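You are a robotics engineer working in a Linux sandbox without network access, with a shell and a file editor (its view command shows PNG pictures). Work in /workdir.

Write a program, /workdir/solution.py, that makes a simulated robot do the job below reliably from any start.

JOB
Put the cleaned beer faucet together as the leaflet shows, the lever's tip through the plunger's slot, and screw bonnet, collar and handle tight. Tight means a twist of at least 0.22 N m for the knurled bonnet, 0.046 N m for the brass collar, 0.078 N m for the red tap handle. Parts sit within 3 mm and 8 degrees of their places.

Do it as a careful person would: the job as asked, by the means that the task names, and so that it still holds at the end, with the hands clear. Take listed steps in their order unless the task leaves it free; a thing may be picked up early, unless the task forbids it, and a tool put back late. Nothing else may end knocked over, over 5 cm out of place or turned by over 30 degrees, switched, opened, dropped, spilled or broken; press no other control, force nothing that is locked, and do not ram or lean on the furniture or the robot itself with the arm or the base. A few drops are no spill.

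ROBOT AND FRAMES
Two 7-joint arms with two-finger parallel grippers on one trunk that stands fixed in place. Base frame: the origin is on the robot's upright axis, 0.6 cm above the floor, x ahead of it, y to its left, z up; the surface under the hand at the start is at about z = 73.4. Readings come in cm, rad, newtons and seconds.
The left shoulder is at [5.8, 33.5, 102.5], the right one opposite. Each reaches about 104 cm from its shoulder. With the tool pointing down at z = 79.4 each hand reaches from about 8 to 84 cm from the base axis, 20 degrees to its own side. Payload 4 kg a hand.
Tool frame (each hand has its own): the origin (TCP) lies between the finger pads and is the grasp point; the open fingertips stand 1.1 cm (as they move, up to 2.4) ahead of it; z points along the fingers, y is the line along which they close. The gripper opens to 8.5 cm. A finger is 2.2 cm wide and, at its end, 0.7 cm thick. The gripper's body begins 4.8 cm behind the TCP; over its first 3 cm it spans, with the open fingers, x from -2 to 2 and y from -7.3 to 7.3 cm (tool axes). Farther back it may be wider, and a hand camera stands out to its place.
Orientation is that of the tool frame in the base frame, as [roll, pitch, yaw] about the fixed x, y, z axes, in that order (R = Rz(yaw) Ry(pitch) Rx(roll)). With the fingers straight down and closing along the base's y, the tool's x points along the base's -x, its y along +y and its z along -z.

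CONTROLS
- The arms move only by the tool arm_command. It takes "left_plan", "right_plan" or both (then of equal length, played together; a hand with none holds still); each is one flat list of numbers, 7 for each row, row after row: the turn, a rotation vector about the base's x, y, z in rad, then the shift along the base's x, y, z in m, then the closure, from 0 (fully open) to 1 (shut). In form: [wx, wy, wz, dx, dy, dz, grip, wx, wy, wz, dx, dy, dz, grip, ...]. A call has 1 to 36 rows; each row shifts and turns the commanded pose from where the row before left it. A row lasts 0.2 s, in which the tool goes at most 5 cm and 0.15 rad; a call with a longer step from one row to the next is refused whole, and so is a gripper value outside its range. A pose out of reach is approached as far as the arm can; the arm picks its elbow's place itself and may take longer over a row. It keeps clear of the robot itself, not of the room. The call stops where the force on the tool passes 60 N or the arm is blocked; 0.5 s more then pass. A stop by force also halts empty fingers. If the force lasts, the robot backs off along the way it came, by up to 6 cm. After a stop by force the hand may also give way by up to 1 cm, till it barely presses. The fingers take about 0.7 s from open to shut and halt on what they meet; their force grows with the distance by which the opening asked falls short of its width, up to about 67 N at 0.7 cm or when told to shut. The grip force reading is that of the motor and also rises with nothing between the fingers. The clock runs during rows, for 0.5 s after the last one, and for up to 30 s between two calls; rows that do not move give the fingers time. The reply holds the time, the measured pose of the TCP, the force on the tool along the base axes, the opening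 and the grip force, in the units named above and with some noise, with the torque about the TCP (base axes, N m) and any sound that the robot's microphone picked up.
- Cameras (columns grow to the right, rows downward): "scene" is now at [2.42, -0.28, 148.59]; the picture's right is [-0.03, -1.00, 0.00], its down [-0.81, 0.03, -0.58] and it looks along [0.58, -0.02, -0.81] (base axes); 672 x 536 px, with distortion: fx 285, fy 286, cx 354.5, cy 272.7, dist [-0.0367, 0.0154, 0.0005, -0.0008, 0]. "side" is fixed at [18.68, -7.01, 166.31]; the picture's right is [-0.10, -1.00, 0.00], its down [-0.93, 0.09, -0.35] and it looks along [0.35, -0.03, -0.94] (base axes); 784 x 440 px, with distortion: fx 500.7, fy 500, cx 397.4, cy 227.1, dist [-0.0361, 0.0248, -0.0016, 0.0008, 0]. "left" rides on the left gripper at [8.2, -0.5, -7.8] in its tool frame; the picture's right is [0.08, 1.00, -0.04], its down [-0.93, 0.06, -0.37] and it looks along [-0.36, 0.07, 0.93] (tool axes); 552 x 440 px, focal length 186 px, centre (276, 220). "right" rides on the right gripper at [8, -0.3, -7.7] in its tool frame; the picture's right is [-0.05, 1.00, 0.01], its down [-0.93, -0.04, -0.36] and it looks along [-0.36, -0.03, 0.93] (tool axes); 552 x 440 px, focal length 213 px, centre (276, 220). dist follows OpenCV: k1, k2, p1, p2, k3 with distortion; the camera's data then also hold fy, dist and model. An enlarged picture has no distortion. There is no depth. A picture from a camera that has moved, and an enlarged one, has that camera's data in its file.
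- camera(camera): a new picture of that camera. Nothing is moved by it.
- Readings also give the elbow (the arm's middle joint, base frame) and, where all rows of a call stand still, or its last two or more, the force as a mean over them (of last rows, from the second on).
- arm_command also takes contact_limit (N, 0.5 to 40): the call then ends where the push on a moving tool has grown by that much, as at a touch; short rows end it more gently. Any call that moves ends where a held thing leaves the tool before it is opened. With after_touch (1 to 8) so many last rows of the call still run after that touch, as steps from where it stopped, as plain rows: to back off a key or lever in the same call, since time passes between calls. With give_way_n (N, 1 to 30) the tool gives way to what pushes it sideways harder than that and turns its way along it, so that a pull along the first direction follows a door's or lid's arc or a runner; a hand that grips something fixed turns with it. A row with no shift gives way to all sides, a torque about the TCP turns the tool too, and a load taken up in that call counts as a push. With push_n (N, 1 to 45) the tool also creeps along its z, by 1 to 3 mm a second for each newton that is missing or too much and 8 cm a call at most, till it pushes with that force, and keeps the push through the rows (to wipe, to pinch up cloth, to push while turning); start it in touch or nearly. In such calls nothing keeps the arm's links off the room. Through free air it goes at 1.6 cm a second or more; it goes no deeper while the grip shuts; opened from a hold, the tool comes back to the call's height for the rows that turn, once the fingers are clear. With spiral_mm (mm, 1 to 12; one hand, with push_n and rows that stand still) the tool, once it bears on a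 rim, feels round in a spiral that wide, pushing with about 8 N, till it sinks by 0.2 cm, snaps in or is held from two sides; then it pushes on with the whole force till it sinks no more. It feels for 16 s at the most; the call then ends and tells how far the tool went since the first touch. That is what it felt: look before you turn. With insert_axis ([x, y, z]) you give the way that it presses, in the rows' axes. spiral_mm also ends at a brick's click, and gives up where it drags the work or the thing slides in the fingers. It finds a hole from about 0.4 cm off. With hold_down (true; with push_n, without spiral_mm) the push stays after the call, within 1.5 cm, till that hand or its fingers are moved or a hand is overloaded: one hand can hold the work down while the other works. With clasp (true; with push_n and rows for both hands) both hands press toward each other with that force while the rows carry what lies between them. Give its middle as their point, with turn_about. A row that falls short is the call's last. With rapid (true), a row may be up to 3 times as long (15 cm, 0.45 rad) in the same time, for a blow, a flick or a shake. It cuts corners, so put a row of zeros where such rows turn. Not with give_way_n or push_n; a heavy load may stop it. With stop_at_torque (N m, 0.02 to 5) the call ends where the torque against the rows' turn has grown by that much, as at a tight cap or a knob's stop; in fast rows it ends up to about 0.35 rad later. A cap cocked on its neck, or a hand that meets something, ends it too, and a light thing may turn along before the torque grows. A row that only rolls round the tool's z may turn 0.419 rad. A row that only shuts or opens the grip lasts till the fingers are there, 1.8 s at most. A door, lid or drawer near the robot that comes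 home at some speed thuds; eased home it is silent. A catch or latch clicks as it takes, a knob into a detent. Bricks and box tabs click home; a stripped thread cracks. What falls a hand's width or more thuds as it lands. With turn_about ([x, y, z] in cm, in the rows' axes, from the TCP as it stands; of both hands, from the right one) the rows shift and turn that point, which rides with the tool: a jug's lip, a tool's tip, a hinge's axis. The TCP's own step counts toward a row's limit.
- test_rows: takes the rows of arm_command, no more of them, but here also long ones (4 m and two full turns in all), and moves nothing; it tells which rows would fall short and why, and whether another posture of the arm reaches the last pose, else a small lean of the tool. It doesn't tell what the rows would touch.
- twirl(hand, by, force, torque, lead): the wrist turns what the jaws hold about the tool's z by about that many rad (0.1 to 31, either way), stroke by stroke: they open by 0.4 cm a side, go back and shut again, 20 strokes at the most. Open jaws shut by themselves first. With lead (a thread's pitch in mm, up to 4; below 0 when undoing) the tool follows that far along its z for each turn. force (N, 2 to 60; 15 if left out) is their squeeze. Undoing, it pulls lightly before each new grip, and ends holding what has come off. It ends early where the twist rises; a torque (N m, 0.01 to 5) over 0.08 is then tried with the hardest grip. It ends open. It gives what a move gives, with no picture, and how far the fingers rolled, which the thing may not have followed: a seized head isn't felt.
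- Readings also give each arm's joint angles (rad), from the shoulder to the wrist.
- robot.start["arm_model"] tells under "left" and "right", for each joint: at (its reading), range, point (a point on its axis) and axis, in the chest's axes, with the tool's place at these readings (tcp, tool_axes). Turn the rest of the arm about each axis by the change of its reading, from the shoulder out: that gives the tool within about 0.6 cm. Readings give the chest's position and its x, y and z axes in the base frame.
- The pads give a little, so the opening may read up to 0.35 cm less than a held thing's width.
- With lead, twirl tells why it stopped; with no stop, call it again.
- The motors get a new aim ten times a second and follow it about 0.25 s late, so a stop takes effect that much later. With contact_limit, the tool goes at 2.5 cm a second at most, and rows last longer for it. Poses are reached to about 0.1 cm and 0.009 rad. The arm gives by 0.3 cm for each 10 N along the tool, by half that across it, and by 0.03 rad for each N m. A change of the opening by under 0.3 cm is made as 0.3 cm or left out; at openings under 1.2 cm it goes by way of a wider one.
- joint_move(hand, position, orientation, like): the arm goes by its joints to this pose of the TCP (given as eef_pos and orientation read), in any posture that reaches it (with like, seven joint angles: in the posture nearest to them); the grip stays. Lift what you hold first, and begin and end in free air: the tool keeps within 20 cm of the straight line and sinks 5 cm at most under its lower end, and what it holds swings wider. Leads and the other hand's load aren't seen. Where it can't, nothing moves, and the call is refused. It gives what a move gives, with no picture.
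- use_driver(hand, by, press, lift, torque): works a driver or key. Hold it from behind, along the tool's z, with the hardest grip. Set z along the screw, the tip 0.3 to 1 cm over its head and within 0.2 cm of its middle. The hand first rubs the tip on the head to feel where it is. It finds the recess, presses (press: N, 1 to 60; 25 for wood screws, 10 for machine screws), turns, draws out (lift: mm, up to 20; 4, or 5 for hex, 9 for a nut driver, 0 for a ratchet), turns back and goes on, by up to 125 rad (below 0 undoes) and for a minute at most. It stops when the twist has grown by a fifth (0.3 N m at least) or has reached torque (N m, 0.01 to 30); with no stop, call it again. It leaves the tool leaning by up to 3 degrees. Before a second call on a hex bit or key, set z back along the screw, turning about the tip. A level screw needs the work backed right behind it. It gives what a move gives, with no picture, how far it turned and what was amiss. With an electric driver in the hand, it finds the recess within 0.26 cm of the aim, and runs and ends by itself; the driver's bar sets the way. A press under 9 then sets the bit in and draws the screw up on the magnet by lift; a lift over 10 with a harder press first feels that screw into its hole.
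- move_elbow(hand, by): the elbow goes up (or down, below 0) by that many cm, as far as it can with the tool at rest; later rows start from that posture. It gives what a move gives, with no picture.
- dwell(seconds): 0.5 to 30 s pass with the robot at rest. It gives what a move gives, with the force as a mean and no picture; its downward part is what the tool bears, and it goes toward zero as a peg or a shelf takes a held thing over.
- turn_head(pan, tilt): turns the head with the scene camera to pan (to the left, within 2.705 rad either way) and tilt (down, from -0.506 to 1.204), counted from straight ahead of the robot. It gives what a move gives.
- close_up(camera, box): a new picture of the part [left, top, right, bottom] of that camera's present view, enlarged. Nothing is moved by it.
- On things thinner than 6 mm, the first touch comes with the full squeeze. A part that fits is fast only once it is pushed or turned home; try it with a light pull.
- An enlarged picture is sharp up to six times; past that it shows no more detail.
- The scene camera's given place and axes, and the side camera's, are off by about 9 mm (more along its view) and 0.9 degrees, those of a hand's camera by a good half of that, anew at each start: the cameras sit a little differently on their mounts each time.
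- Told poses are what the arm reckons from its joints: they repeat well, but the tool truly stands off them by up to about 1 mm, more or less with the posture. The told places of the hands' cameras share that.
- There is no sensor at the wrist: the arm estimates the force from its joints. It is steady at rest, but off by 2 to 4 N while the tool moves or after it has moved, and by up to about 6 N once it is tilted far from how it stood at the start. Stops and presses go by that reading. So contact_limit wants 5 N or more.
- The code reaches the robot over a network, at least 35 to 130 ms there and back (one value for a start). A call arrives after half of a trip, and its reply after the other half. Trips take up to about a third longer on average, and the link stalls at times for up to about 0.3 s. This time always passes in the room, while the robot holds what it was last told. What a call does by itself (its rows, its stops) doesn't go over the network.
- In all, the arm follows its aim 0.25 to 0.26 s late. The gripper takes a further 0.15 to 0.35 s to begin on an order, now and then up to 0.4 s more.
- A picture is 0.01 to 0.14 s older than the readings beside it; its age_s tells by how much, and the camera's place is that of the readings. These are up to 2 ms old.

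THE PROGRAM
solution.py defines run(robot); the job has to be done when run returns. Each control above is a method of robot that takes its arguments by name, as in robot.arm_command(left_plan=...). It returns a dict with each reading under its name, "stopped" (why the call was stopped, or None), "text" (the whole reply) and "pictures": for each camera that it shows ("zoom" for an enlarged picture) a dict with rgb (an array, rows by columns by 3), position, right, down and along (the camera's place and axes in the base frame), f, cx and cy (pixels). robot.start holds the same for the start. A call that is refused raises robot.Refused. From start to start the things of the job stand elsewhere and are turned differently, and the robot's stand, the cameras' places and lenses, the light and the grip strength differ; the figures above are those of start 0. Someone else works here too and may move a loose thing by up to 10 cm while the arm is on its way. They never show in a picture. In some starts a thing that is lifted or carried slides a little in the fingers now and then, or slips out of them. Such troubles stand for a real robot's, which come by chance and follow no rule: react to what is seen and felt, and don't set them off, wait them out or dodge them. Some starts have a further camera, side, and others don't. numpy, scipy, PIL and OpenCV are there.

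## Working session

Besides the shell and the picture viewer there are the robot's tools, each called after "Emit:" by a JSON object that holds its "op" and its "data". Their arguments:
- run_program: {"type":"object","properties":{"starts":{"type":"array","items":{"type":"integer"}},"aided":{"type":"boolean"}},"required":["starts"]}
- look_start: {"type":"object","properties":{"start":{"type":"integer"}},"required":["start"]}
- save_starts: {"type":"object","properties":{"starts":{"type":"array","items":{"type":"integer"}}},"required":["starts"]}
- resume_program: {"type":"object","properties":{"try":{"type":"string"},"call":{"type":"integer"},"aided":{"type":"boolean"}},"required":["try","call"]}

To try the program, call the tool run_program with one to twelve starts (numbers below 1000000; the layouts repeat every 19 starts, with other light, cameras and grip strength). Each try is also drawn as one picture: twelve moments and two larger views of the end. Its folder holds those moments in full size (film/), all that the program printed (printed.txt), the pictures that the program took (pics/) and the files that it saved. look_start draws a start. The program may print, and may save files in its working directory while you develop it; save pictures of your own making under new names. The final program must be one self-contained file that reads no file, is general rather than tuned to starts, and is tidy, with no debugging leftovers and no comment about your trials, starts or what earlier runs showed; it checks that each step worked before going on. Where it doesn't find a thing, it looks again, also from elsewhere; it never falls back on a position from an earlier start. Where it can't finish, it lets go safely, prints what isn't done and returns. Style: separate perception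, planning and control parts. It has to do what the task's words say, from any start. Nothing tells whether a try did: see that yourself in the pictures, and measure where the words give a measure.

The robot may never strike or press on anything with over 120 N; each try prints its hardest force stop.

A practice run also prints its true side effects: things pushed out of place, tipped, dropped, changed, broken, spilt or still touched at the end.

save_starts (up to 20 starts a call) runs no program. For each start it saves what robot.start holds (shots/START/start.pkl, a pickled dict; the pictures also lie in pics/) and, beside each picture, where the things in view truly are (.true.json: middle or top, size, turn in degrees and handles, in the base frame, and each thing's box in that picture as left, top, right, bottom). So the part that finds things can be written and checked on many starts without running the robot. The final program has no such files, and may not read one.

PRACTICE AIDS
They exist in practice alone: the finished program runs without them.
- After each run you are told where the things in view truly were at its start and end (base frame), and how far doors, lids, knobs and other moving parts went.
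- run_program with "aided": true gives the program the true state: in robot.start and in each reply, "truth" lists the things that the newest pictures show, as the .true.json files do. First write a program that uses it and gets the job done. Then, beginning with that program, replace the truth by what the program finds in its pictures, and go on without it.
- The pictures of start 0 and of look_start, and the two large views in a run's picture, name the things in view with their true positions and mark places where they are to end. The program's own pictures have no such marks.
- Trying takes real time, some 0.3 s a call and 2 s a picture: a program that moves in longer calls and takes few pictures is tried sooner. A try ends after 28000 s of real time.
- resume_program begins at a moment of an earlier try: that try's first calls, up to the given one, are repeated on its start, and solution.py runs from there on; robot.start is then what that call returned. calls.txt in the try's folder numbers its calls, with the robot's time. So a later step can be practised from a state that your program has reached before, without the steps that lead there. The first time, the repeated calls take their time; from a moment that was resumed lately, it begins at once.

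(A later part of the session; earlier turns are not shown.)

View /workdir/tmp/a.png

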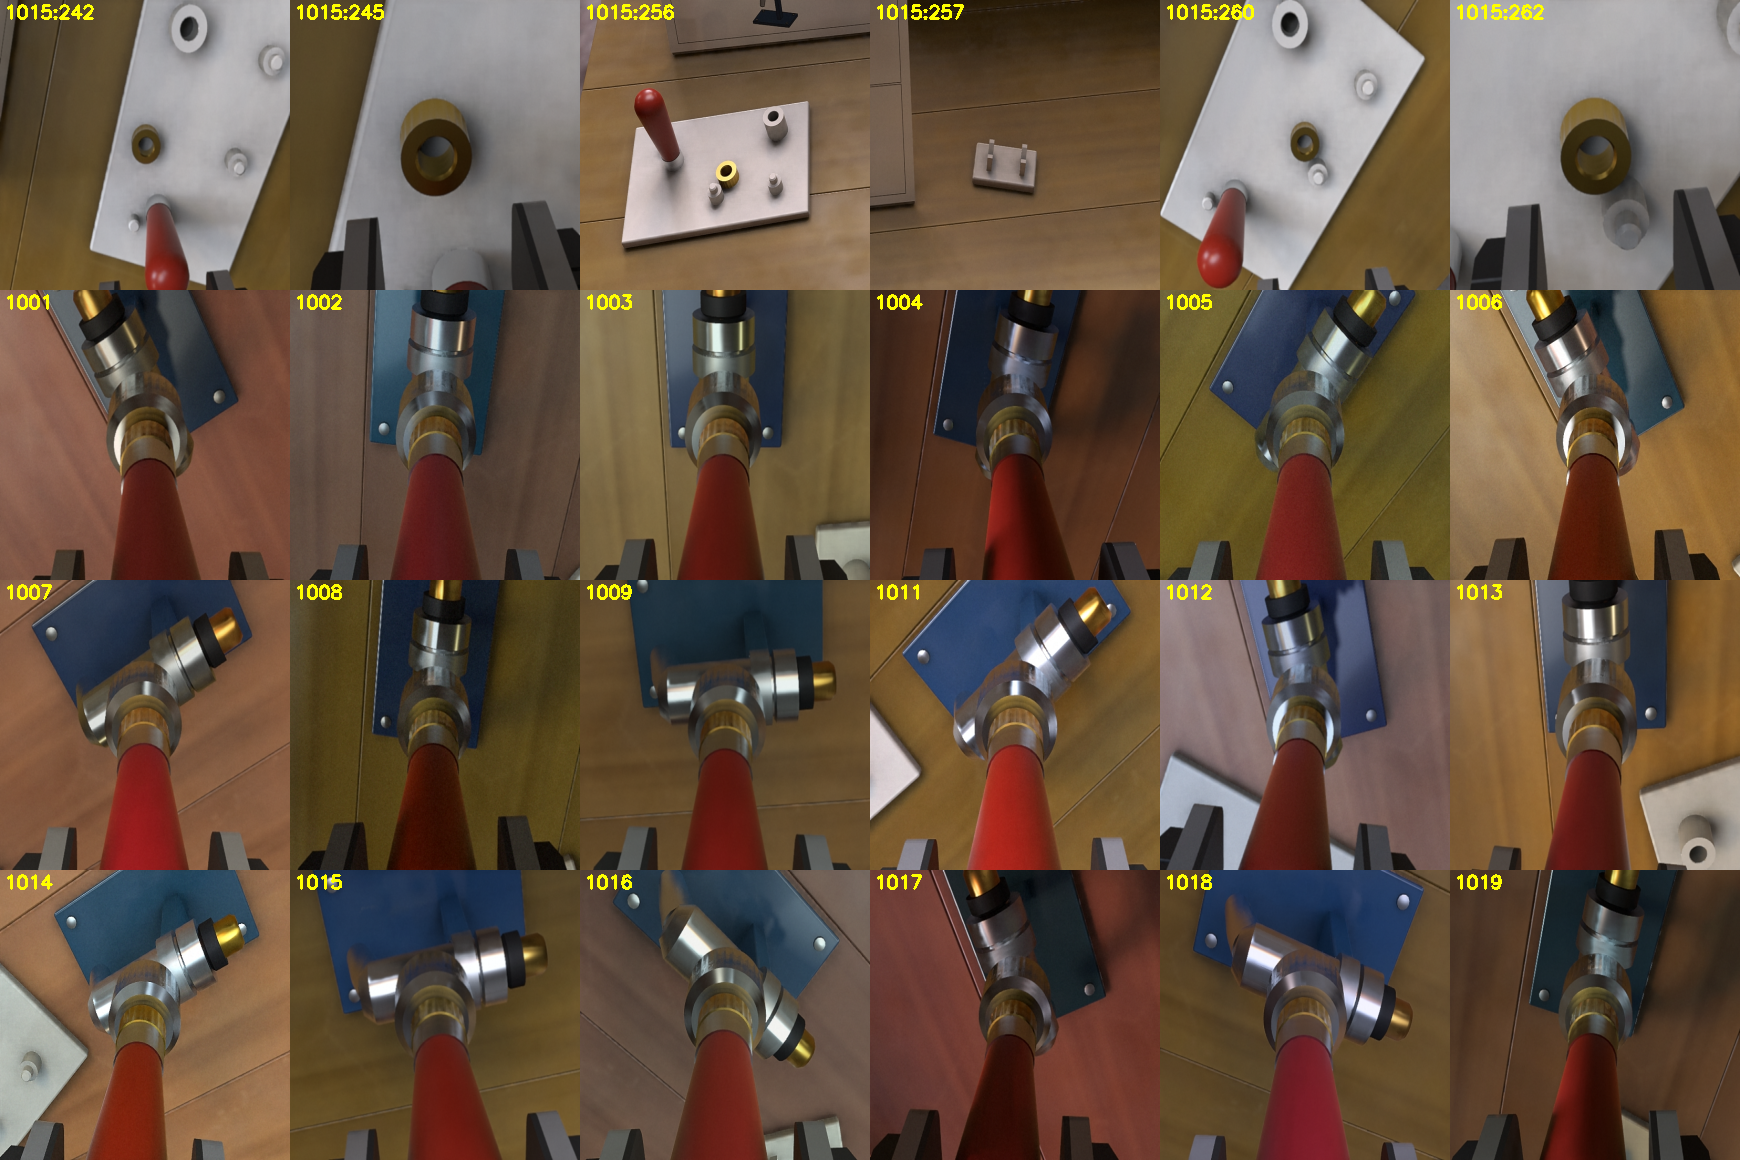

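Emit:
{"op": "run_program", "data": {"starts": [1010,20417,73351,148902,265013,391776,504339,777121,918264]}}

```text
start 1010: the program ran to its end; ended at 774 s after 250 calls; force stops 0; side effects: none; picture: runs/053_start1010/film.png
truly, at the start (base frame, cm): valve plunger middle [61.1, -45.6, 75.9], turned -107.0 degrees; ball lever middle [58.6, -14.3, 77.7], turned -136.0 degrees; black ball washer middle [54.7, -10.2, 75.5], turned -136.0 degrees; blue friction washer middle [58.7, -6.5, 75.4], turned -129.0 degrees; knurled bonnet middle [63.8, -2.8, 75.4], turned -160.0 degrees; brass collar middle [62.5, -8.4, 74.8], turned 60.0 degrees; red tap handle middle [66.6, -6.6, 78.4], turned 49.0 degrees; plunger rest middle [61.4, -44.7, 74.6], turned -107.0 degrees; drying board middle [60.6, -8.4, 74.8], turned -136.0 degrees; white spacer middle [35.3, -69.1, 75.1], turned -83.0 degrees
truly, at the end (base frame, cm): valve plunger middle [58.7, -28.2, 81.3], turned -102.0 degrees; ball lever middle [59.0, -26.7, 84.1], turned -96.0 degrees; black ball washer middle [58.9, -26.7, 84.0], turned 159.0 degrees; blue friction washer middle [59.0, -26.8, 84.4], turned 167.0 degrees; knurled bonnet middle [59.0, -26.7, 83.8], turned -136.0 degrees; brass collar middle [59.0, -26.7, 85.8], turned -33.0 degrees; red tap handle middle [59.0, -26.7, 90.4], turned -86.0 degrees; white spacer middle [35.3, -69.1, 75.1], turned -83.0 degrees; white spacer middle [36.3, -81.5, 75.1], turned -143.0 degrees; scrap tray middle [57.6, -73.4, 74.9], turned -95.0 degrees; plunger rest middle [61.4, -44.7, 74.6], turned -107.0 degrees; rubber bumper middle [41.9, -87.5, 74.3], turned -102.0 degrees; black rod grip middle [51.7, -89.5, 77.0],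 turned -102.0 degrees
The knurled bonnet stands 1.76 N m.
The brass collar stands 0.62 N m.
The red tap handle stands 0.31 N m.
The faucet is together; bonnet, collar and handle are tight.

start 20417: the program ran to its end; ended at 836 s after 296 calls; force stops 0; side effects: none; picture: runs/053_start20417/film.png
truly, at the start (base frame, cm): valve plunger middle [55.9, -30.3, 76.9], turned -109.0 degrees; ball lever middle [74.7, 6.2, 78.8], turned -73.0 degrees; black ball washer middle [68.8, 4.4, 76.5], turned 106.0 degrees; blue friction washer middle [67.2, 10.2, 76.4], turned -68.0 degrees; knurled bonnet middle [66.0, 14.3, 76.4], turned 160.0 degrees; brass collar middle [71.7, 12.5, 75.7], turned -123.0 degrees; red tap handle middle [70.9, 19.3, 79.5], turned -166.0 degrees; plunger rest middle [56.2, -29.3, 75.5], turned -109.0 degrees
truly, at the end (base frame, cm): valve plunger middle [64.5, -14.3, 82.6], turned -105.0 degrees; ball lever middle [64.9, -12.6, 85.6], turned -101.0 degrees; black ball washer middle [64.9, -12.7, 85.6], turned 147.0 degrees; blue friction washer middle [64.9, -12.6, 86.0], turned -73.0 degrees; knurled bonnet middle [64.9, -12.7, 85.4], turned -85.0 degrees; brass collar middle [64.9, -12.6, 87.4], turned 117.0 degrees; red tap handle middle [64.9, -12.6, 92.4], turned 60.0 degrees; white spacer middle [36.0, -60.5, 76.2], turned -105.0 degrees; white spacer middle [42.1, -62.7, 76.2], turned -141.0 degrees; rubber bumper middle [37.2, -70.5, 75.2], turned -105.0 degrees; rubber bumper middle [45.0, -72.6, 75.2], turned -105.0 degrees; black rod grip middle [54.7, -75.1, 78.3], turned -105.0 degrees; scrap tray middle [61.9, -59.6, 75.7], turned -160.0 degrees; plunger rest middle [56.2, -29.3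, 75.5], turned -109.0 degrees
The knurled bonnet stands 0.60 N m.
The brass collar stands 0.36 N m.
The red tap handle stands 0.40 N m.
The faucet is together; bonnet, collar and handle are tight.

start 73351: the program ran to its end; ended at 829 s after 296 calls; force stops 0; side effects: none; picture: runs/053_start73351/film.png
truly, at the start (base frame, cm): valve plunger middle [55.9, -30.3, 76.9], turned -109.0 degrees; ball lever middle [74.7, 6.2, 78.8], turned -73.0 degrees; black ball washer middle [68.8, 4.4, 76.5], turned 106.0 degrees; blue friction washer middle [67.2, 10.2, 76.4], turned -68.0 degrees; knurled bonnet middle [66.0, 14.3, 76.4], turned 160.0 degrees; brass collar middle [71.7, 12.5, 75.7], turned -123.0 degrees; red tap handle middle [70.9, 19.3, 79.5], turned -166.0 degrees; plunger rest middle [56.2, -29.3, 75.5], turned -109.0 degrees; drying board middle [70.1, 11.0, 75.8], turned -73.0 degrees
truly, at the end (base frame, cm): valve plunger middle [64.5, -14.3, 82.6], turned -104.0 degrees; ball lever middle [64.9, -12.6, 85.6], turned -102.0 degrees; black ball washer middle [64.9, -12.7, 85.6], turned 150.0 degrees; blue friction washer middle [64.9, -12.6, 86.0], turned -68.0 degrees; knurled bonnet middle [64.9, -12.6, 85.4], turned -96.0 degrees; brass collar middle [64.9, -12.6, 87.4], turned 117.0 degrees; red tap handle middle [64.9, -12.6, 92.4], turned 62.0 degrees; white spacer middle [36.0, -60.5, 76.2], turned -105.0 degrees; white spacer middle [42.1, -62.7, 76.2], turned -141.0 degrees; rubber bumper middle [37.3, -70.5, 75.2], turned -105.0 degrees; rubber bumper middle [45.0, -72.6, 75.2], turned -105.0 degrees; black rod grip middle [54.7, -75.1, 78.3], turned -105.0 degrees; scrap tray middle [62.0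, -59.6, 75.7], turned -160.0 degrees; plunger rest middle [56.2, -29.3, 75.5], turned -108.0 degrees
The knurled bonnet stands 0.61 N m.
The brass collar stands 0.37 N m.
The red tap handle stands 0.85 N m.
The faucet is together; bonnet, collar and handle are tight.

start 148902: the program ran to its end; ended at 890 s after 276 calls; force stops 0; side effects: none; picture: runs/053_start148902/film.png
truly, at the start (base frame, cm): valve plunger middle [69.0, -15.9, 75.5], turned -40.0 degrees; ball lever middle [53.7, 24.9, 77.2], turned -63.0 degrees; black ball washer middle [48.9, 22.6, 75.1], turned -50.0 degrees; blue friction washer middle [46.3, 27.2, 75.0], turned 105.0 degrees; knurled bonnet middle [43.3, 32.7, 74.9], turned -98.0 degrees; brass collar middle [50.0, 30.2, 74.3], turned -7.0 degrees; red tap handle middle [50.3, 34.8, 77.8], turned 98.0 degrees; drying board middle [48.9, 28.5, 74.4], turned -63.0 degrees
truly, at the end (base frame, cm): valve plunger middle [62.6, 6.8, 80.6], turned -80.0 degrees; ball lever middle [62.4, 8.2, 83.3], turned -76.0 degrees; black ball washer middle [62.4, 8.3, 83.3], turned 9.0 degrees; blue friction washer middle [62.4, 8.3, 83.6], turned 73.0 degrees; knurled bonnet middle [62.4, 8.3, 83.1], turned -86.0 degrees; brass collar middle [62.4, 8.2, 85.0], turned 110.0 degrees; red tap handle middle [62.4, 8.2, 89.4], turned -161.0 degrees; white spacer middle [54.4, -52.8, 74.9], turned -44.0 degrees; rubber bumper middle [60.9, -55.9, 74.0], turned -81.0 degrees; white spacer middle [62.9, -44.1, 74.9], turned -89.0 degrees; rubber bumper middle [68.8, -54.5, 74.0], turned -81.0 degrees; drying board middle [48.8, 28.5, 74.4], turned -63.0 degrees; red player middle [64.3, -81.9, 74.1], turned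 -81.0 degrees
The knurled bonnet stands 0.55 N m.
The brass collar stands 0.21 N m.
The red tap handle stands 0.58 N m.
The faucet is together; bonnet, collar and handle are tight.

start 265013: the program ran to its end; ended at 877 s after 305 calls; force stops 0; side effects: none; picture: runs/053_start265013/film.png
truly, at the start (base frame, cm): valve plunger middle [72.3, -19.2, 75.6], turned -75.0 degrees; ball lever middle [55.2, 12.3, 77.3], turned -50.0 degrees; black ball washer middle [51.2, 9.0, 75.2], turned 130.0 degrees; blue friction washer middle [47.8, 12.9, 75.1], turned 140.0 degrees; knurled bonnet middle [43.7, 14.9, 75.1], turned 48.0 degrees; brass collar middle [50.6, 17.1, 74.5], turned 21.0 degrees; red tap handle middle [47.2, 20.5, 77.9], turned -162.0 degrees; drying board middle [49.8, 14.6, 74.6], turned -50.0 degrees
truly, at the end (base frame, cm): valve plunger middle [63.7, -5.2, 80.7], turned -80.0 degrees; ball lever middle [63.5, -3.7, 83.3], turned -75.0 degrees; black ball washer middle [63.4, -3.7, 83.2], turned 178.0 degrees; blue friction washer middle [63.5, -3.7, 83.6], turned 112.0 degrees; knurled bonnet middle [63.4, -3.7, 83.1], turned 91.0 degrees; brass collar middle [63.5, -3.7, 84.9], turned -155.0 degrees; red tap handle middle [63.5, -3.7, 89.3], turned 51.0 degrees; white spacer middle [57.1, -58.5, 75.0], turned -20.0 degrees; white spacer middle [64.0, -51.7, 75.0], turned -121.0 degrees; rubber bumper middle [62.5, -67.8, 74.2], turned -80.0 degrees; rubber bumper middle [70.3, -66.5, 74.2], turned -80.0 degrees
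Setback with the knurled bonnet: stopped in row 10 (right hand): the held thing left the tool; the commanded pose is now the measured one.
Setback with the knurled bonnet: stopped in row 9 (right hand): the held thing left the tool; the commanded pose is now the measured one.
The knurled bonnet stands 0.88 N m.
The brass collar stands 0.28 N m.
The red tap handle stands 0.86 N m.
The faucet is together; bonnet, collar and handle are tight.

start 391776: the program ran to its end; ended at 786 s after 253 calls; force stops 0; side effects: none; picture: runs/053_start391776/film.png
truly, at the start (base frame, cm): valve plunger middle [56.1, -39.7, 77.1], turned -98.0 degrees; ball lever middle [57.2, -1.1, 78.9], turned -89.0 degrees; black ball washer middle [51.6, -1.2, 76.7], turned -95.0 degrees; blue friction washer middle [51.6, 4.1, 76.6], turned -93.0 degrees; knurled bonnet middle [52.4, 9.6, 76.6], turned 31.0 degrees; brass collar middle [57.3, 3.0, 76.0], turned -42.0 degrees; red tap handle middle [58.2, 9.8, 79.5], turned 72.0 degrees; drying board middle [54.3, 4.3, 76.0], turned -89.0 degrees; plunger rest middle [56.2, -38.8, 75.8], turned -98.0 degrees
truly, at the end (base frame, cm): valve plunger middle [65.6, -16.1, 82.4], turned -92.0 degrees; ball lever middle [65.7, -14.5, 85.1], turned -87.0 degrees; black ball washer middle [65.7, -14.5, 85.1], turned -100.0 degrees; blue friction washer middle [65.6, -14.6, 85.5], turned -81.0 degrees; knurled bonnet middle [65.6, -14.5, 84.9], turned 20.0 degrees; brass collar middle [65.7, -14.5, 86.8], turned 17.0 degrees; red tap handle middle [65.7, -14.5, 91.4], turned 117.0 degrees; white spacer middle [51.9, -57.0, 76.4], turned -125.0 degrees; white spacer middle [46.4, -72.8, 76.4], turned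 -68.0 degrees; rubber bumper middle [51.3, -77.0, 75.6], turned -92.0 degrees; plunger rest middle [56.2, -38.8, 75.8], turned -98.0 degrees; rubber bumper middle [59.3, -77.3, 75.6], turned -92.0 degrees; black rod grip middle [69.3, -77.7, 78.4], turned -92.0 degrees; scrap tray middle [73.7, -66.2, 76.0], turned -142.0 degrees
The knurled bonnet stands 0.86 N m.
The brass collar stands 0.25 N m.
The red tap handle stands 0.62 N m.
The faucet is together; bonnet, collar and handle are tight.

start 504339: the program ran to its end; ended at 832 s after 285 calls; force stops 0; side effects: none; picture: runs/053_start504339/film.png
truly, at the start (base frame, cm): valve plunger middle [61.1, -45.6, 75.9], turned -107.0 degrees; ball lever middle [58.6, -14.3, 77.7], turned -136.0 degrees; black ball washer middle [54.5, -10.2, 75.5], turned -150.0 degrees; blue friction washer middle [58.7, -6.5, 75.4], turned -129.0 degrees; knurled bonnet middle [63.8, -2.8, 75.4], turned -160.0 degrees; brass collar middle [62.5, -8.4, 74.8], turned 60.0 degrees; red tap handle middle [66.6, -6.6, 78.4], turned 49.0 degrees; plunger rest middle [61.4, -44.7, 74.6], turned -107.0 degrees; drying board middle [60.6, -8.4, 74.8], turned -136.0 degrees; scrap tray middle [57.6, -73.4, 74.9], turned -95.0 degrees; white spacer middle [35.3, -69.1, 75.1], turned -83.0 degrees; faucet leaflet middle [87.3, -24.7, 86.6], turned -119.0 degrees
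truly, at the end (base frame, cm): valve plunger middle [58.7, -28.2, 81.3], turned -102.0 degrees; ball lever middle [59.0, -26.7, 84.1], turned -101.0 degrees; black ball washer middle [59.0, -26.7, 84.0], turned 132.0 degrees; blue friction washer middle [59.0, -26.7, 84.4], turned 160.0 degrees; knurled bonnet middle [59.0, -26.7, 83.8], turned -90.0 degrees; brass collar middle [59.0, -26.7, 85.8], turned -32.0 degrees; red tap handle middle [59.0, -26.7, 90.4], turned -89.0 degrees; white spacer middle [35.3, -69.1, 75.1], turned -83.0 degrees; white spacer middle [36.3, -81.5, 75.1], turned -143.0 degrees; scrap tray middle [57.6, -73.4, 74.9], turned -95.0 degrees; plunger rest middle [61.4, -44.7, 74.6], turned -107.0 degrees; rubber bumper middle [34.1, -85.8, 74.3], turned -102.0 degrees; rubber bumper middle [41.9, -87.5, 74.3], turned -102.0 degrees; black rod grip middle [51.7, -89.5, 77.0], turned -102.0 degrees
The knurled bonnet stands 0.38 N m.
The brass collar stands 0.23 N m.
The red tap handle stands 0.41 N m.
The faucet is together; bonnet, collar and handle are tight.

start 777121: the program ran to its end; ended at 859 s after 272 calls; force stops 0; side effects: none; picture: runs/053_start777121/film.png
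truly, at the start (base frame, cm): valve plunger middle [61.0, -28.7, 76.2], turned -56.0 degrees; ball lever middle [50.7, 13.4, 78.0], turned -95.0 degrees; black ball washer middle [45.1, 13.8, 75.8], turned -106.0 degrees; blue friction washer middle [45.6, 19.2, 75.7], turned 88.0 degrees; knurled bonnet middle [45.2, 23.9, 75.7], turned -85.0 degrees; brass collar middle [51.0, 20.9, 75.1], turned 56.0 degrees; red tap handle middle [50.4, 26.6, 78.6], turned -62.0 degrees; plunger rest middle [60.5, -27.9, 74.9], turned -56.0 degrees; drying board middle [48.4, 19.1, 75.1], turned -95.0 degrees; faucet leaflet middle [83.0, 3.1, 88.0], turned -91.0 degrees; white spacer middle [45.8, -47.0, 75.7], turned -89.0 degrees
truly, at the end (base frame, cm): valve plunger middle [58.4, -5.6, 81.5], turned -97.0 degrees; ball lever middle [58.6, -4.0, 84.2], turned -92.0 degrees; black ball washer middle [58.6, -4.0, 84.2], turned -112.0 degrees; blue friction washer middle [58.6, -4.0, 84.6], turned 87.0 degrees; knurled bonnet middle [58.6, -4.0, 84.0], turned 146.0 degrees; brass collar middle [58.6, -4.0, 85.9], turned -38.0 degrees; red tap handle middle [58.6, -4.0, 90.5], turned -170.0 degrees; white spacer middle [41.6, -60.1, 75.7], turned -65.0 degrees; rubber bumper middle [38.4, -64.9, 74.6], turned -98.0 degrees; rubber bumper middle [46.3, -65.9, 74.6], turned -98.0 degrees; white spacer middle [45.8, -47.0, 75.7], turned -89.0 degrees; black rod grip middle [56.2, -67.3, 77.6], turned -98.0 degrees; scrap tray middle [54.5, -55.8, 75.1], turned -71.0 degrees; red player middle [41.8, -91.8, 74.8], turned -98.0 degrees; plunger rest middle [60.5, -27.9, 74.9], turned -55.0 degrees
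The knurled bonnet stands 0.59 N m.
The brass collar stands 0.49 N m.
The red tap handle stands 0.51 N m.
The faucet is together; bonnet, collar and handle are tight.

start 918264: the program ran to its end; ended at 1020 s after 323 calls; force stops 0; side effects: none; picture: runs/053_start918264/film.png
truly, at the start (base frame, cm): valve plunger middle [59.0, -24.1, 76.1], turned -54.0 degrees; ball lever middle [42.1, 13.1, 77.9], turned -122.0 degrees; black ball washer middle [37.1, 16.3, 75.7], turned -124.0 degrees; blue friction washer middle [40.0, 21.1, 75.6], turned 84.0 degrees; knurled bonnet middle [44.1, 24.6, 75.6], turned -36.0 degrees; brass collar middle [43.1, 15.9, 74.9], turned 163.0 degrees; red tap handle middle [48.1, 22.9, 78.6], turned 113.0 degrees; plunger rest middle [58.4, -23.3, 74.8], turned -54.0 degrees; drying board middle [42.6, 19.5, 75.0], turned -122.0 degrees
truly, at the end (base frame, cm): valve plunger middle [56.7, -5.9, 81.6], turned -81.0 degrees; ball lever middle [56.5, -4.3, 84.5], turned -77.0 degrees; black ball washer middle [56.5, -4.2, 84.4], turned 172.0 degrees; blue friction washer middle [56.5, -4.3, 84.8], turned -29.0 degrees; knurled bonnet middle [56.5, -4.3, 84.2], turned 102.0 degrees; brass collar middle [56.5, -4.3, 86.3], turned -16.0 degrees; red tap handle middle [56.5, -4.3, 91.0], turned -96.0 degrees; white spacer middle [48.5, -55.1, 75.5], turned -46.0 degrees; white spacer middle [47.8, -63.7, 75.5], turned -125.0 degrees; rubber bumper middle [53.8, -68.4, 74.4], turned -82.0 degrees; rubber bumper middle [61.7, -67.2, 74.4], turned -82.0 degrees; scrap tray middle [63.2, -51.6, 74.9], turned -72.0 degrees; black rod grip middle [71.6, -65.7, 77.1], turned -82.0 degrees
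Setback with the knurled bonnet: stopped in row 7 (right hand): the held thing left the tool; the commanded pose is now the measured one.
The knurled bonnet stands 0.94 N m.
The brass collar stands 0.25 N m.
The red tap handle stands 0.27 N m.
The faucet is together; bonnet, collar and handle are tight.
```

```bash
cd /workdir && cmp solution.py dev/final_050.py && echo same; grep -il "crack" runs/*/log.txt runs/*/printed.txt 2>/dev/null | head; for p in bonnet collar handle; do echo -n "$p: "; cat runs/*/log.txt runs/04[5]*/printed.txt runs/05[1-3]*/printed.txt 2>/dev/null | grep -o "$p stands [0-9.]*" | awk '{print $3}' | sort -n | awk '{a[NR]=$1} END{print NR, a[1],a[2],a[3],"..",a[int(NR/2)],"..",a[NR-4],a[NR-3],a[NR-2],a[NR-1],a[NR]}'; done; cat runs/*/log.txt | grep -o "heard: [a-z, ]*" | sort | uniq -c | sort -rn | head; grep -n "def twist" -A32 src/k_arm.py; grep -n "def twirl" -A16 src/k_arm.py; for s in 265013 918264; do ls runs/053_start$s/pics | grep png | sed 's/_zoom.png//' | sed -n 46,80p | tr '\n' ' '; echo; done
```

```text
same
bonnet: 68 0.21 0.22 0.25 .. 0.86 .. 1.24 1.34 1.34 1.75 1.76
collar: 63 0.18 0.19 0.20 .. 0.35 .. 0.74 0.77 0.77 0.80 0.93
handle: 63 0.18 0.27 0.28 .. 0.63 .. 1.14 1.17 1.17 1.20 1.36
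     42 heard: thud
     11 heard: thud 
      5 heard: thud, thud
      1 heard: thud, thud, thud, thud
      1 heard: thud, thud 
223:    def twist(self, by):
224-        """Turn what lies between the jaws a little on, with the hardest grip; gives the torque that it stood.
225-
226-        The arm's estimate is steady only at rest, so it is read before and after the jaws open.
227-        """
228-        opening = self.opening
229-        self.jaws(0)
230-        self.play([self.aim.moved(spin=by * self.aim.axis)], rest=2)
231-        loaded = self.moment
232-        self.jaws(opening)
233-        return float((self.moment - loaded) @ self.aim.axis)
234-
235-
216:    def twirl(self, by, torque):
217-        """Screw what lies between the jaws; tells whether it has bound."""
218-        reply = self._call(self.robot.twirl, hand=self.side, by=by, force=15, torque=torque,
219-                           lead=float(np.copysign(1.5, by)))
220-        self.aim, self.opening = self.pose, self.width
221-        return bool(reply["stopped"])
222-
223-    def twist(self, by):
224-        """Turn what lies between the jaws a little on, with the hardest grip; gives the torque that it stood.
225-
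226-        The arm's estimate is steady only at rest, so it is read before and after the jaws open.
227-        """
228-        opening = self.opening
229-        self.jaws(0)
230-        self.play([self.aim.moved(spin=by * self.aim.axis)], rest=2)
231-        loaded = self.moment
232-        self.jaws(opening)
145 147 157 158 159 160 161 163 166 168 182 183 184 185 186 188 190 193 199 201 202 208 210 214 219 249 251 257 259 260 267 269 274 279 293 
152 154 157 171 172 173 174 175 177 178 179 181 182 183 184 185 187 188 189 192 196 201 203 208 210 213 214 215 217 218 219 220 221 222 224 
```

```bash
cd /workdir && python3 - <<'E'
import cv2,numpy as np,glob
def tile(f,t):
    im=cv2.resize(cv2.imread(f),(290,290),interpolation=cv2.INTER_AREA); cv2.putText(im,t,(4,18),0,0.6,(0,255,255),2); return im
T=[tile(f'runs/053_start265013/pics/{n}_zoom.png','265013:'+n) for n in ['147','161','168','186','190','193']]
T+=[tile(f'runs/053_start918264/pics/{n}_zoom.png','918264:'+n) for n in ['157','172','175','178','179','181','189','192','196','201','203','208','210','213','217','220','222','224']]
cv2.imwrite('tmp/a.png',np.vstack([np.hstack(T[i:i+6]) for i in range(0,24,6)]))
E
ls runs/053_start918264/pics | grep png | sed 's/_zoom.png//' | sed -n 80,100p | tr '\n' ' '; grep -l "bonnet stands 0.2[0-9]" runs/*/log.txt runs/*/printed.txt
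```

```text
224 225 226 227 228 229 232 234 244 246 247 253 255 262 267 288 291 298 300 301 306 runs/043_start155/log.txt
runs/043_start155/printed.txt
```

View /workdir/tmp/a.png

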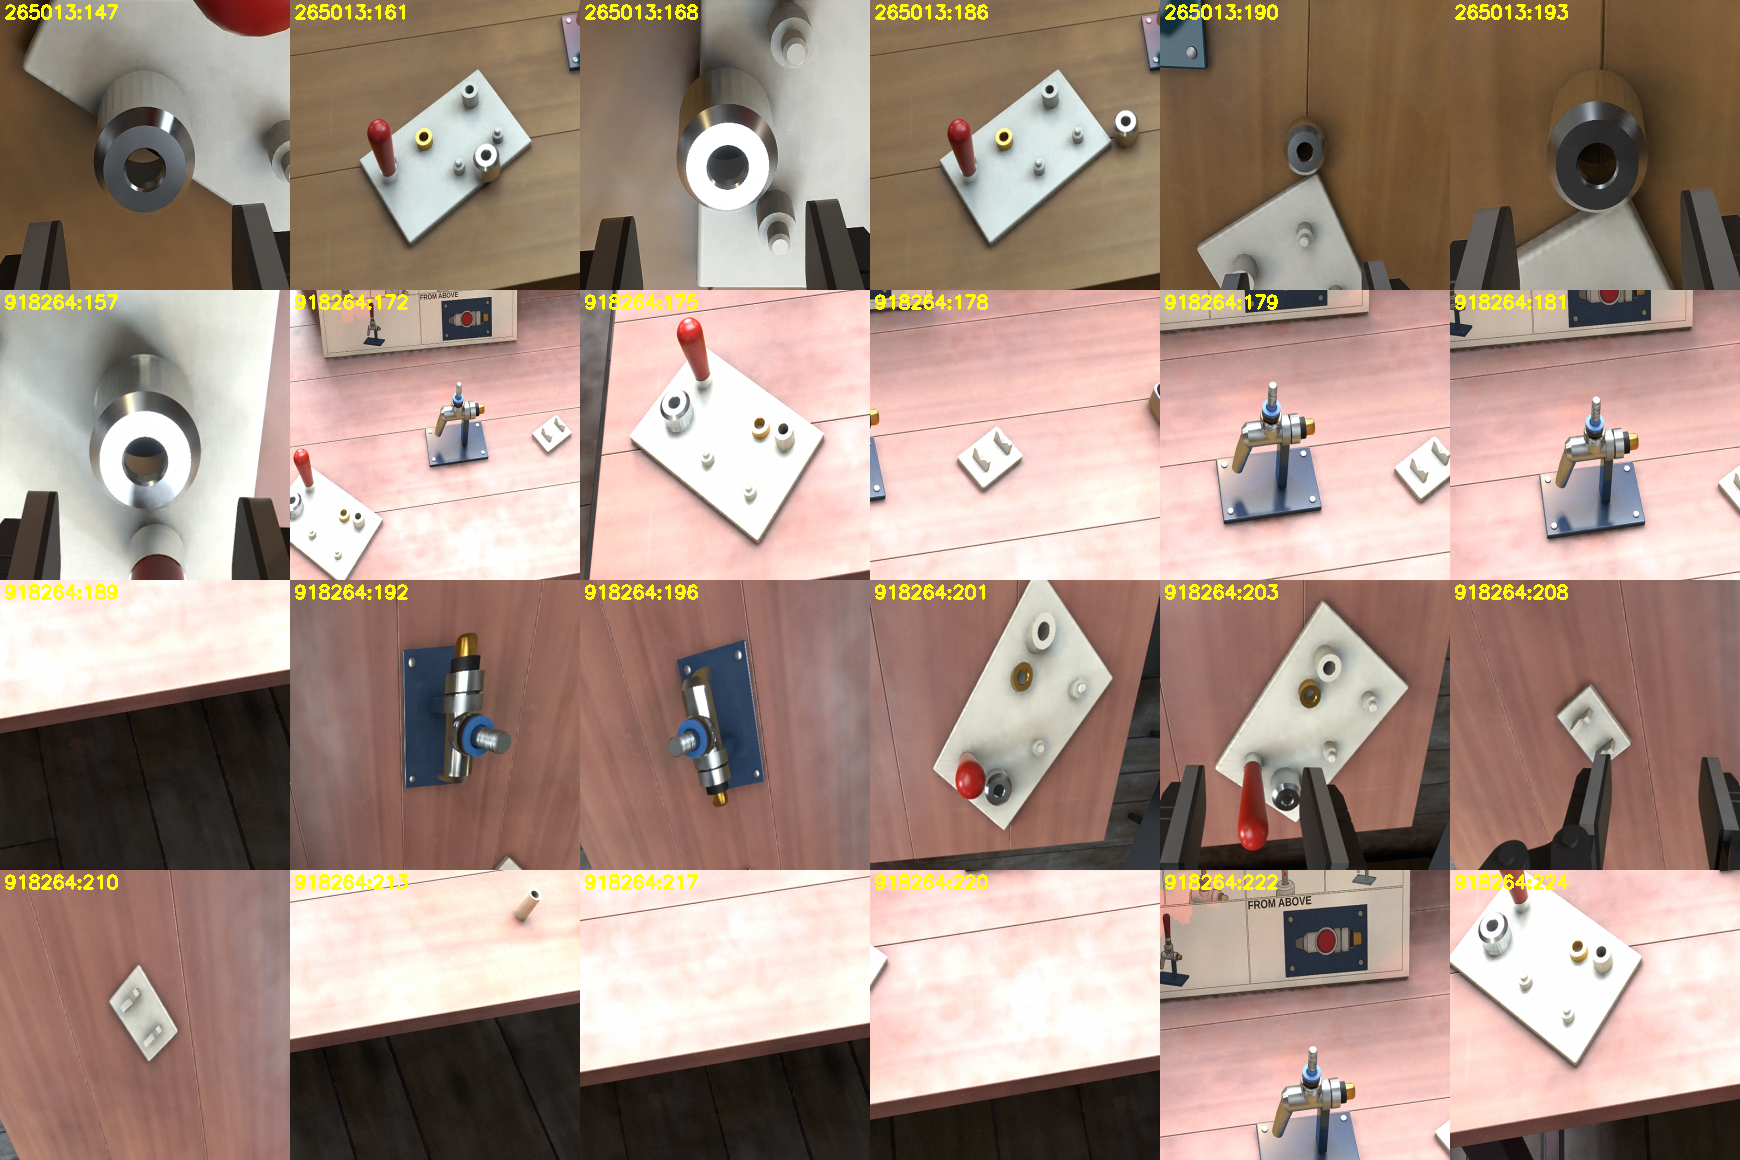

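```bash
cd /workdir && grep -n "bonnet stands\|TWIST\|twist\|^Setback" runs/043_start155/log.txt | cut -c1-110 | head -40; ls -d runs/*_start155; for r in 046 047 048 050; do grep -h "bonnet stands" runs/${r}_*/log.txt | awk '{printf $5" "}'; echo; done; grep -n "def twisted" -A8 dev/hooks.py
```

```text
242:Setback with the black ball washer: the black ball washer isn't where it was.
473:  [532.6] r  {'by': 31, 'force': 15, 'torque': 0.45, 'lead': 1.5} p[ 58.96 -26.6   85.47] lean[ 0.007 -0.0
487:    TWIST knurled bonnet 0.29 rel 13 dy6 pt2
492:    TWIST knurled bonnet 0.58 rel 13 dy6 pt2
497:    TWIST knurled bonnet 0.43 rel 12 dy6 pt2
502:    TWIST knurled bonnet 0.18 rel 12 dy6 pt2
507:    TWIST knurled bonnet 0.36 rel 12 dy6 pt2
512:    TWIST knurled bonnet 0.25 rel 12 dy6 pt2
513:The knurled bonnet stands 0.25 N m.
514:  [584.6] r  {'by': 31, 'force': 15, 'torque': 0.45, 'lead': 1.5} p[ 58.87 -26.59  85.44] lean[-0.001  0.0
526:    TWIST knurled bonnet 0.39 rel 12 dy6 pt2
531:    TWIST knurled bonnet 0.33 rel 12 dy6 pt2
536:    TWIST knurled bonnet 0.46 rel 11 dy6 pt2
541:    TWIST knurled bonnet 0.16 rel 11 dy6 pt2
546:    TWIST knurled bonnet 0.49 rel 11 dy6 pt2
551:    TWIST knurled bonnet 0.22 rel 11 dy6 pt2
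552:The knurled bonnet stands 0.22 N m.
553:  [656.5] r  {'by': 31, 'force': 15, 'torque': 0.45, 'lead': 1.5} p[ 59.06 -26.63  85.49] lean[-0.  0.] ya
567:    TWIST knurled bonnet 0.44 rel 10 dy6 pt2
572:    TWIST knurled bonnet 0.27 rel 9 dy6 pt2
577:    TWIST knurled bonnet 0.41 rel 9 dy6 pt2
582:    TWIST knurled bonnet 0.12 rel 9 dy6 pt2
587:    TWIST knurled bonnet 0.45 rel 9 dy6 pt2
592:    TWIST knurled bonnet 0.29 rel 9 dy6 pt2
593:The knurled bonnet stands 0.29 N m.
594:  [705.1] r  {'by': 31, 'force': 15, 'torque': 0.45, 'lead': 1.5} p[ 58.93 -26.61  85.42] lean[0. 0.] yaw-
607:    TWIST knurled bonnet 0.28 rel 9 dy6 pt2
612:    TWIST knurled bonnet 0.31 rel 9 dy6 pt2
617:    TWIST knurled bonnet 0.59 rel 8 dy6 pt2
622:    TWIST knurled bonnet 0.28 rel 8 dy6 pt2
627:    TWIST knurled bonnet 0.41 rel 8 dy6 pt2
632:    TWIST knurled bonnet 0.32 rel 8 dy6 pt2
633:The knurled bonnet stands 0.32 N m.
634:  [753.0] r  {'by': 31, 'force': 15, 'torque': 0.45, 'lead': 1.5} p[ 58.91 -26.6   85.43] lean[ 0. -0.] ya
647:    TWIST knurled bonnet 0.33 rel 8 dy6 pt2
652:    TWIST knurled bonnet 0.00 rel 8 dy6 pt2
657:    TWIST knurled bonnet 0.56 rel 7 dy6 pt2
662:    TWIST knurled bonnet 0.39 rel 7 dy6 pt2
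667:    TWIST knurled bonnet 0.33 rel 7 dy6 pt2
672:    TWIST knurled bonnet 0.21 rel 7 dy6 pt2
runs/043_start155
1.14 1.09 0.70 0.74 
0.93 0.89 1.23 0.79 0.86 1.34 
0.96 0.64 1.05 0.83 0.86 0.73 1.20 1.03 1.22 
0.54 0.63 0.49 1.34 0.63 
49:def twisted(arm,part,torque):
50-    if TRUTH:
51-        arm.look(arm.position-5*Z,7); y=lambda n:TRUTH[n]['yaw']
52-        note('TWIST',part.name,'%.2f'%torque,'rel %d'%((y(part.name)-y('ball lever'))%360),'dy%d pt%d'%((y('ball lever')-y('valve plunger')+90)%180-90,TRUTH['valve plunger']['tilt']))
```

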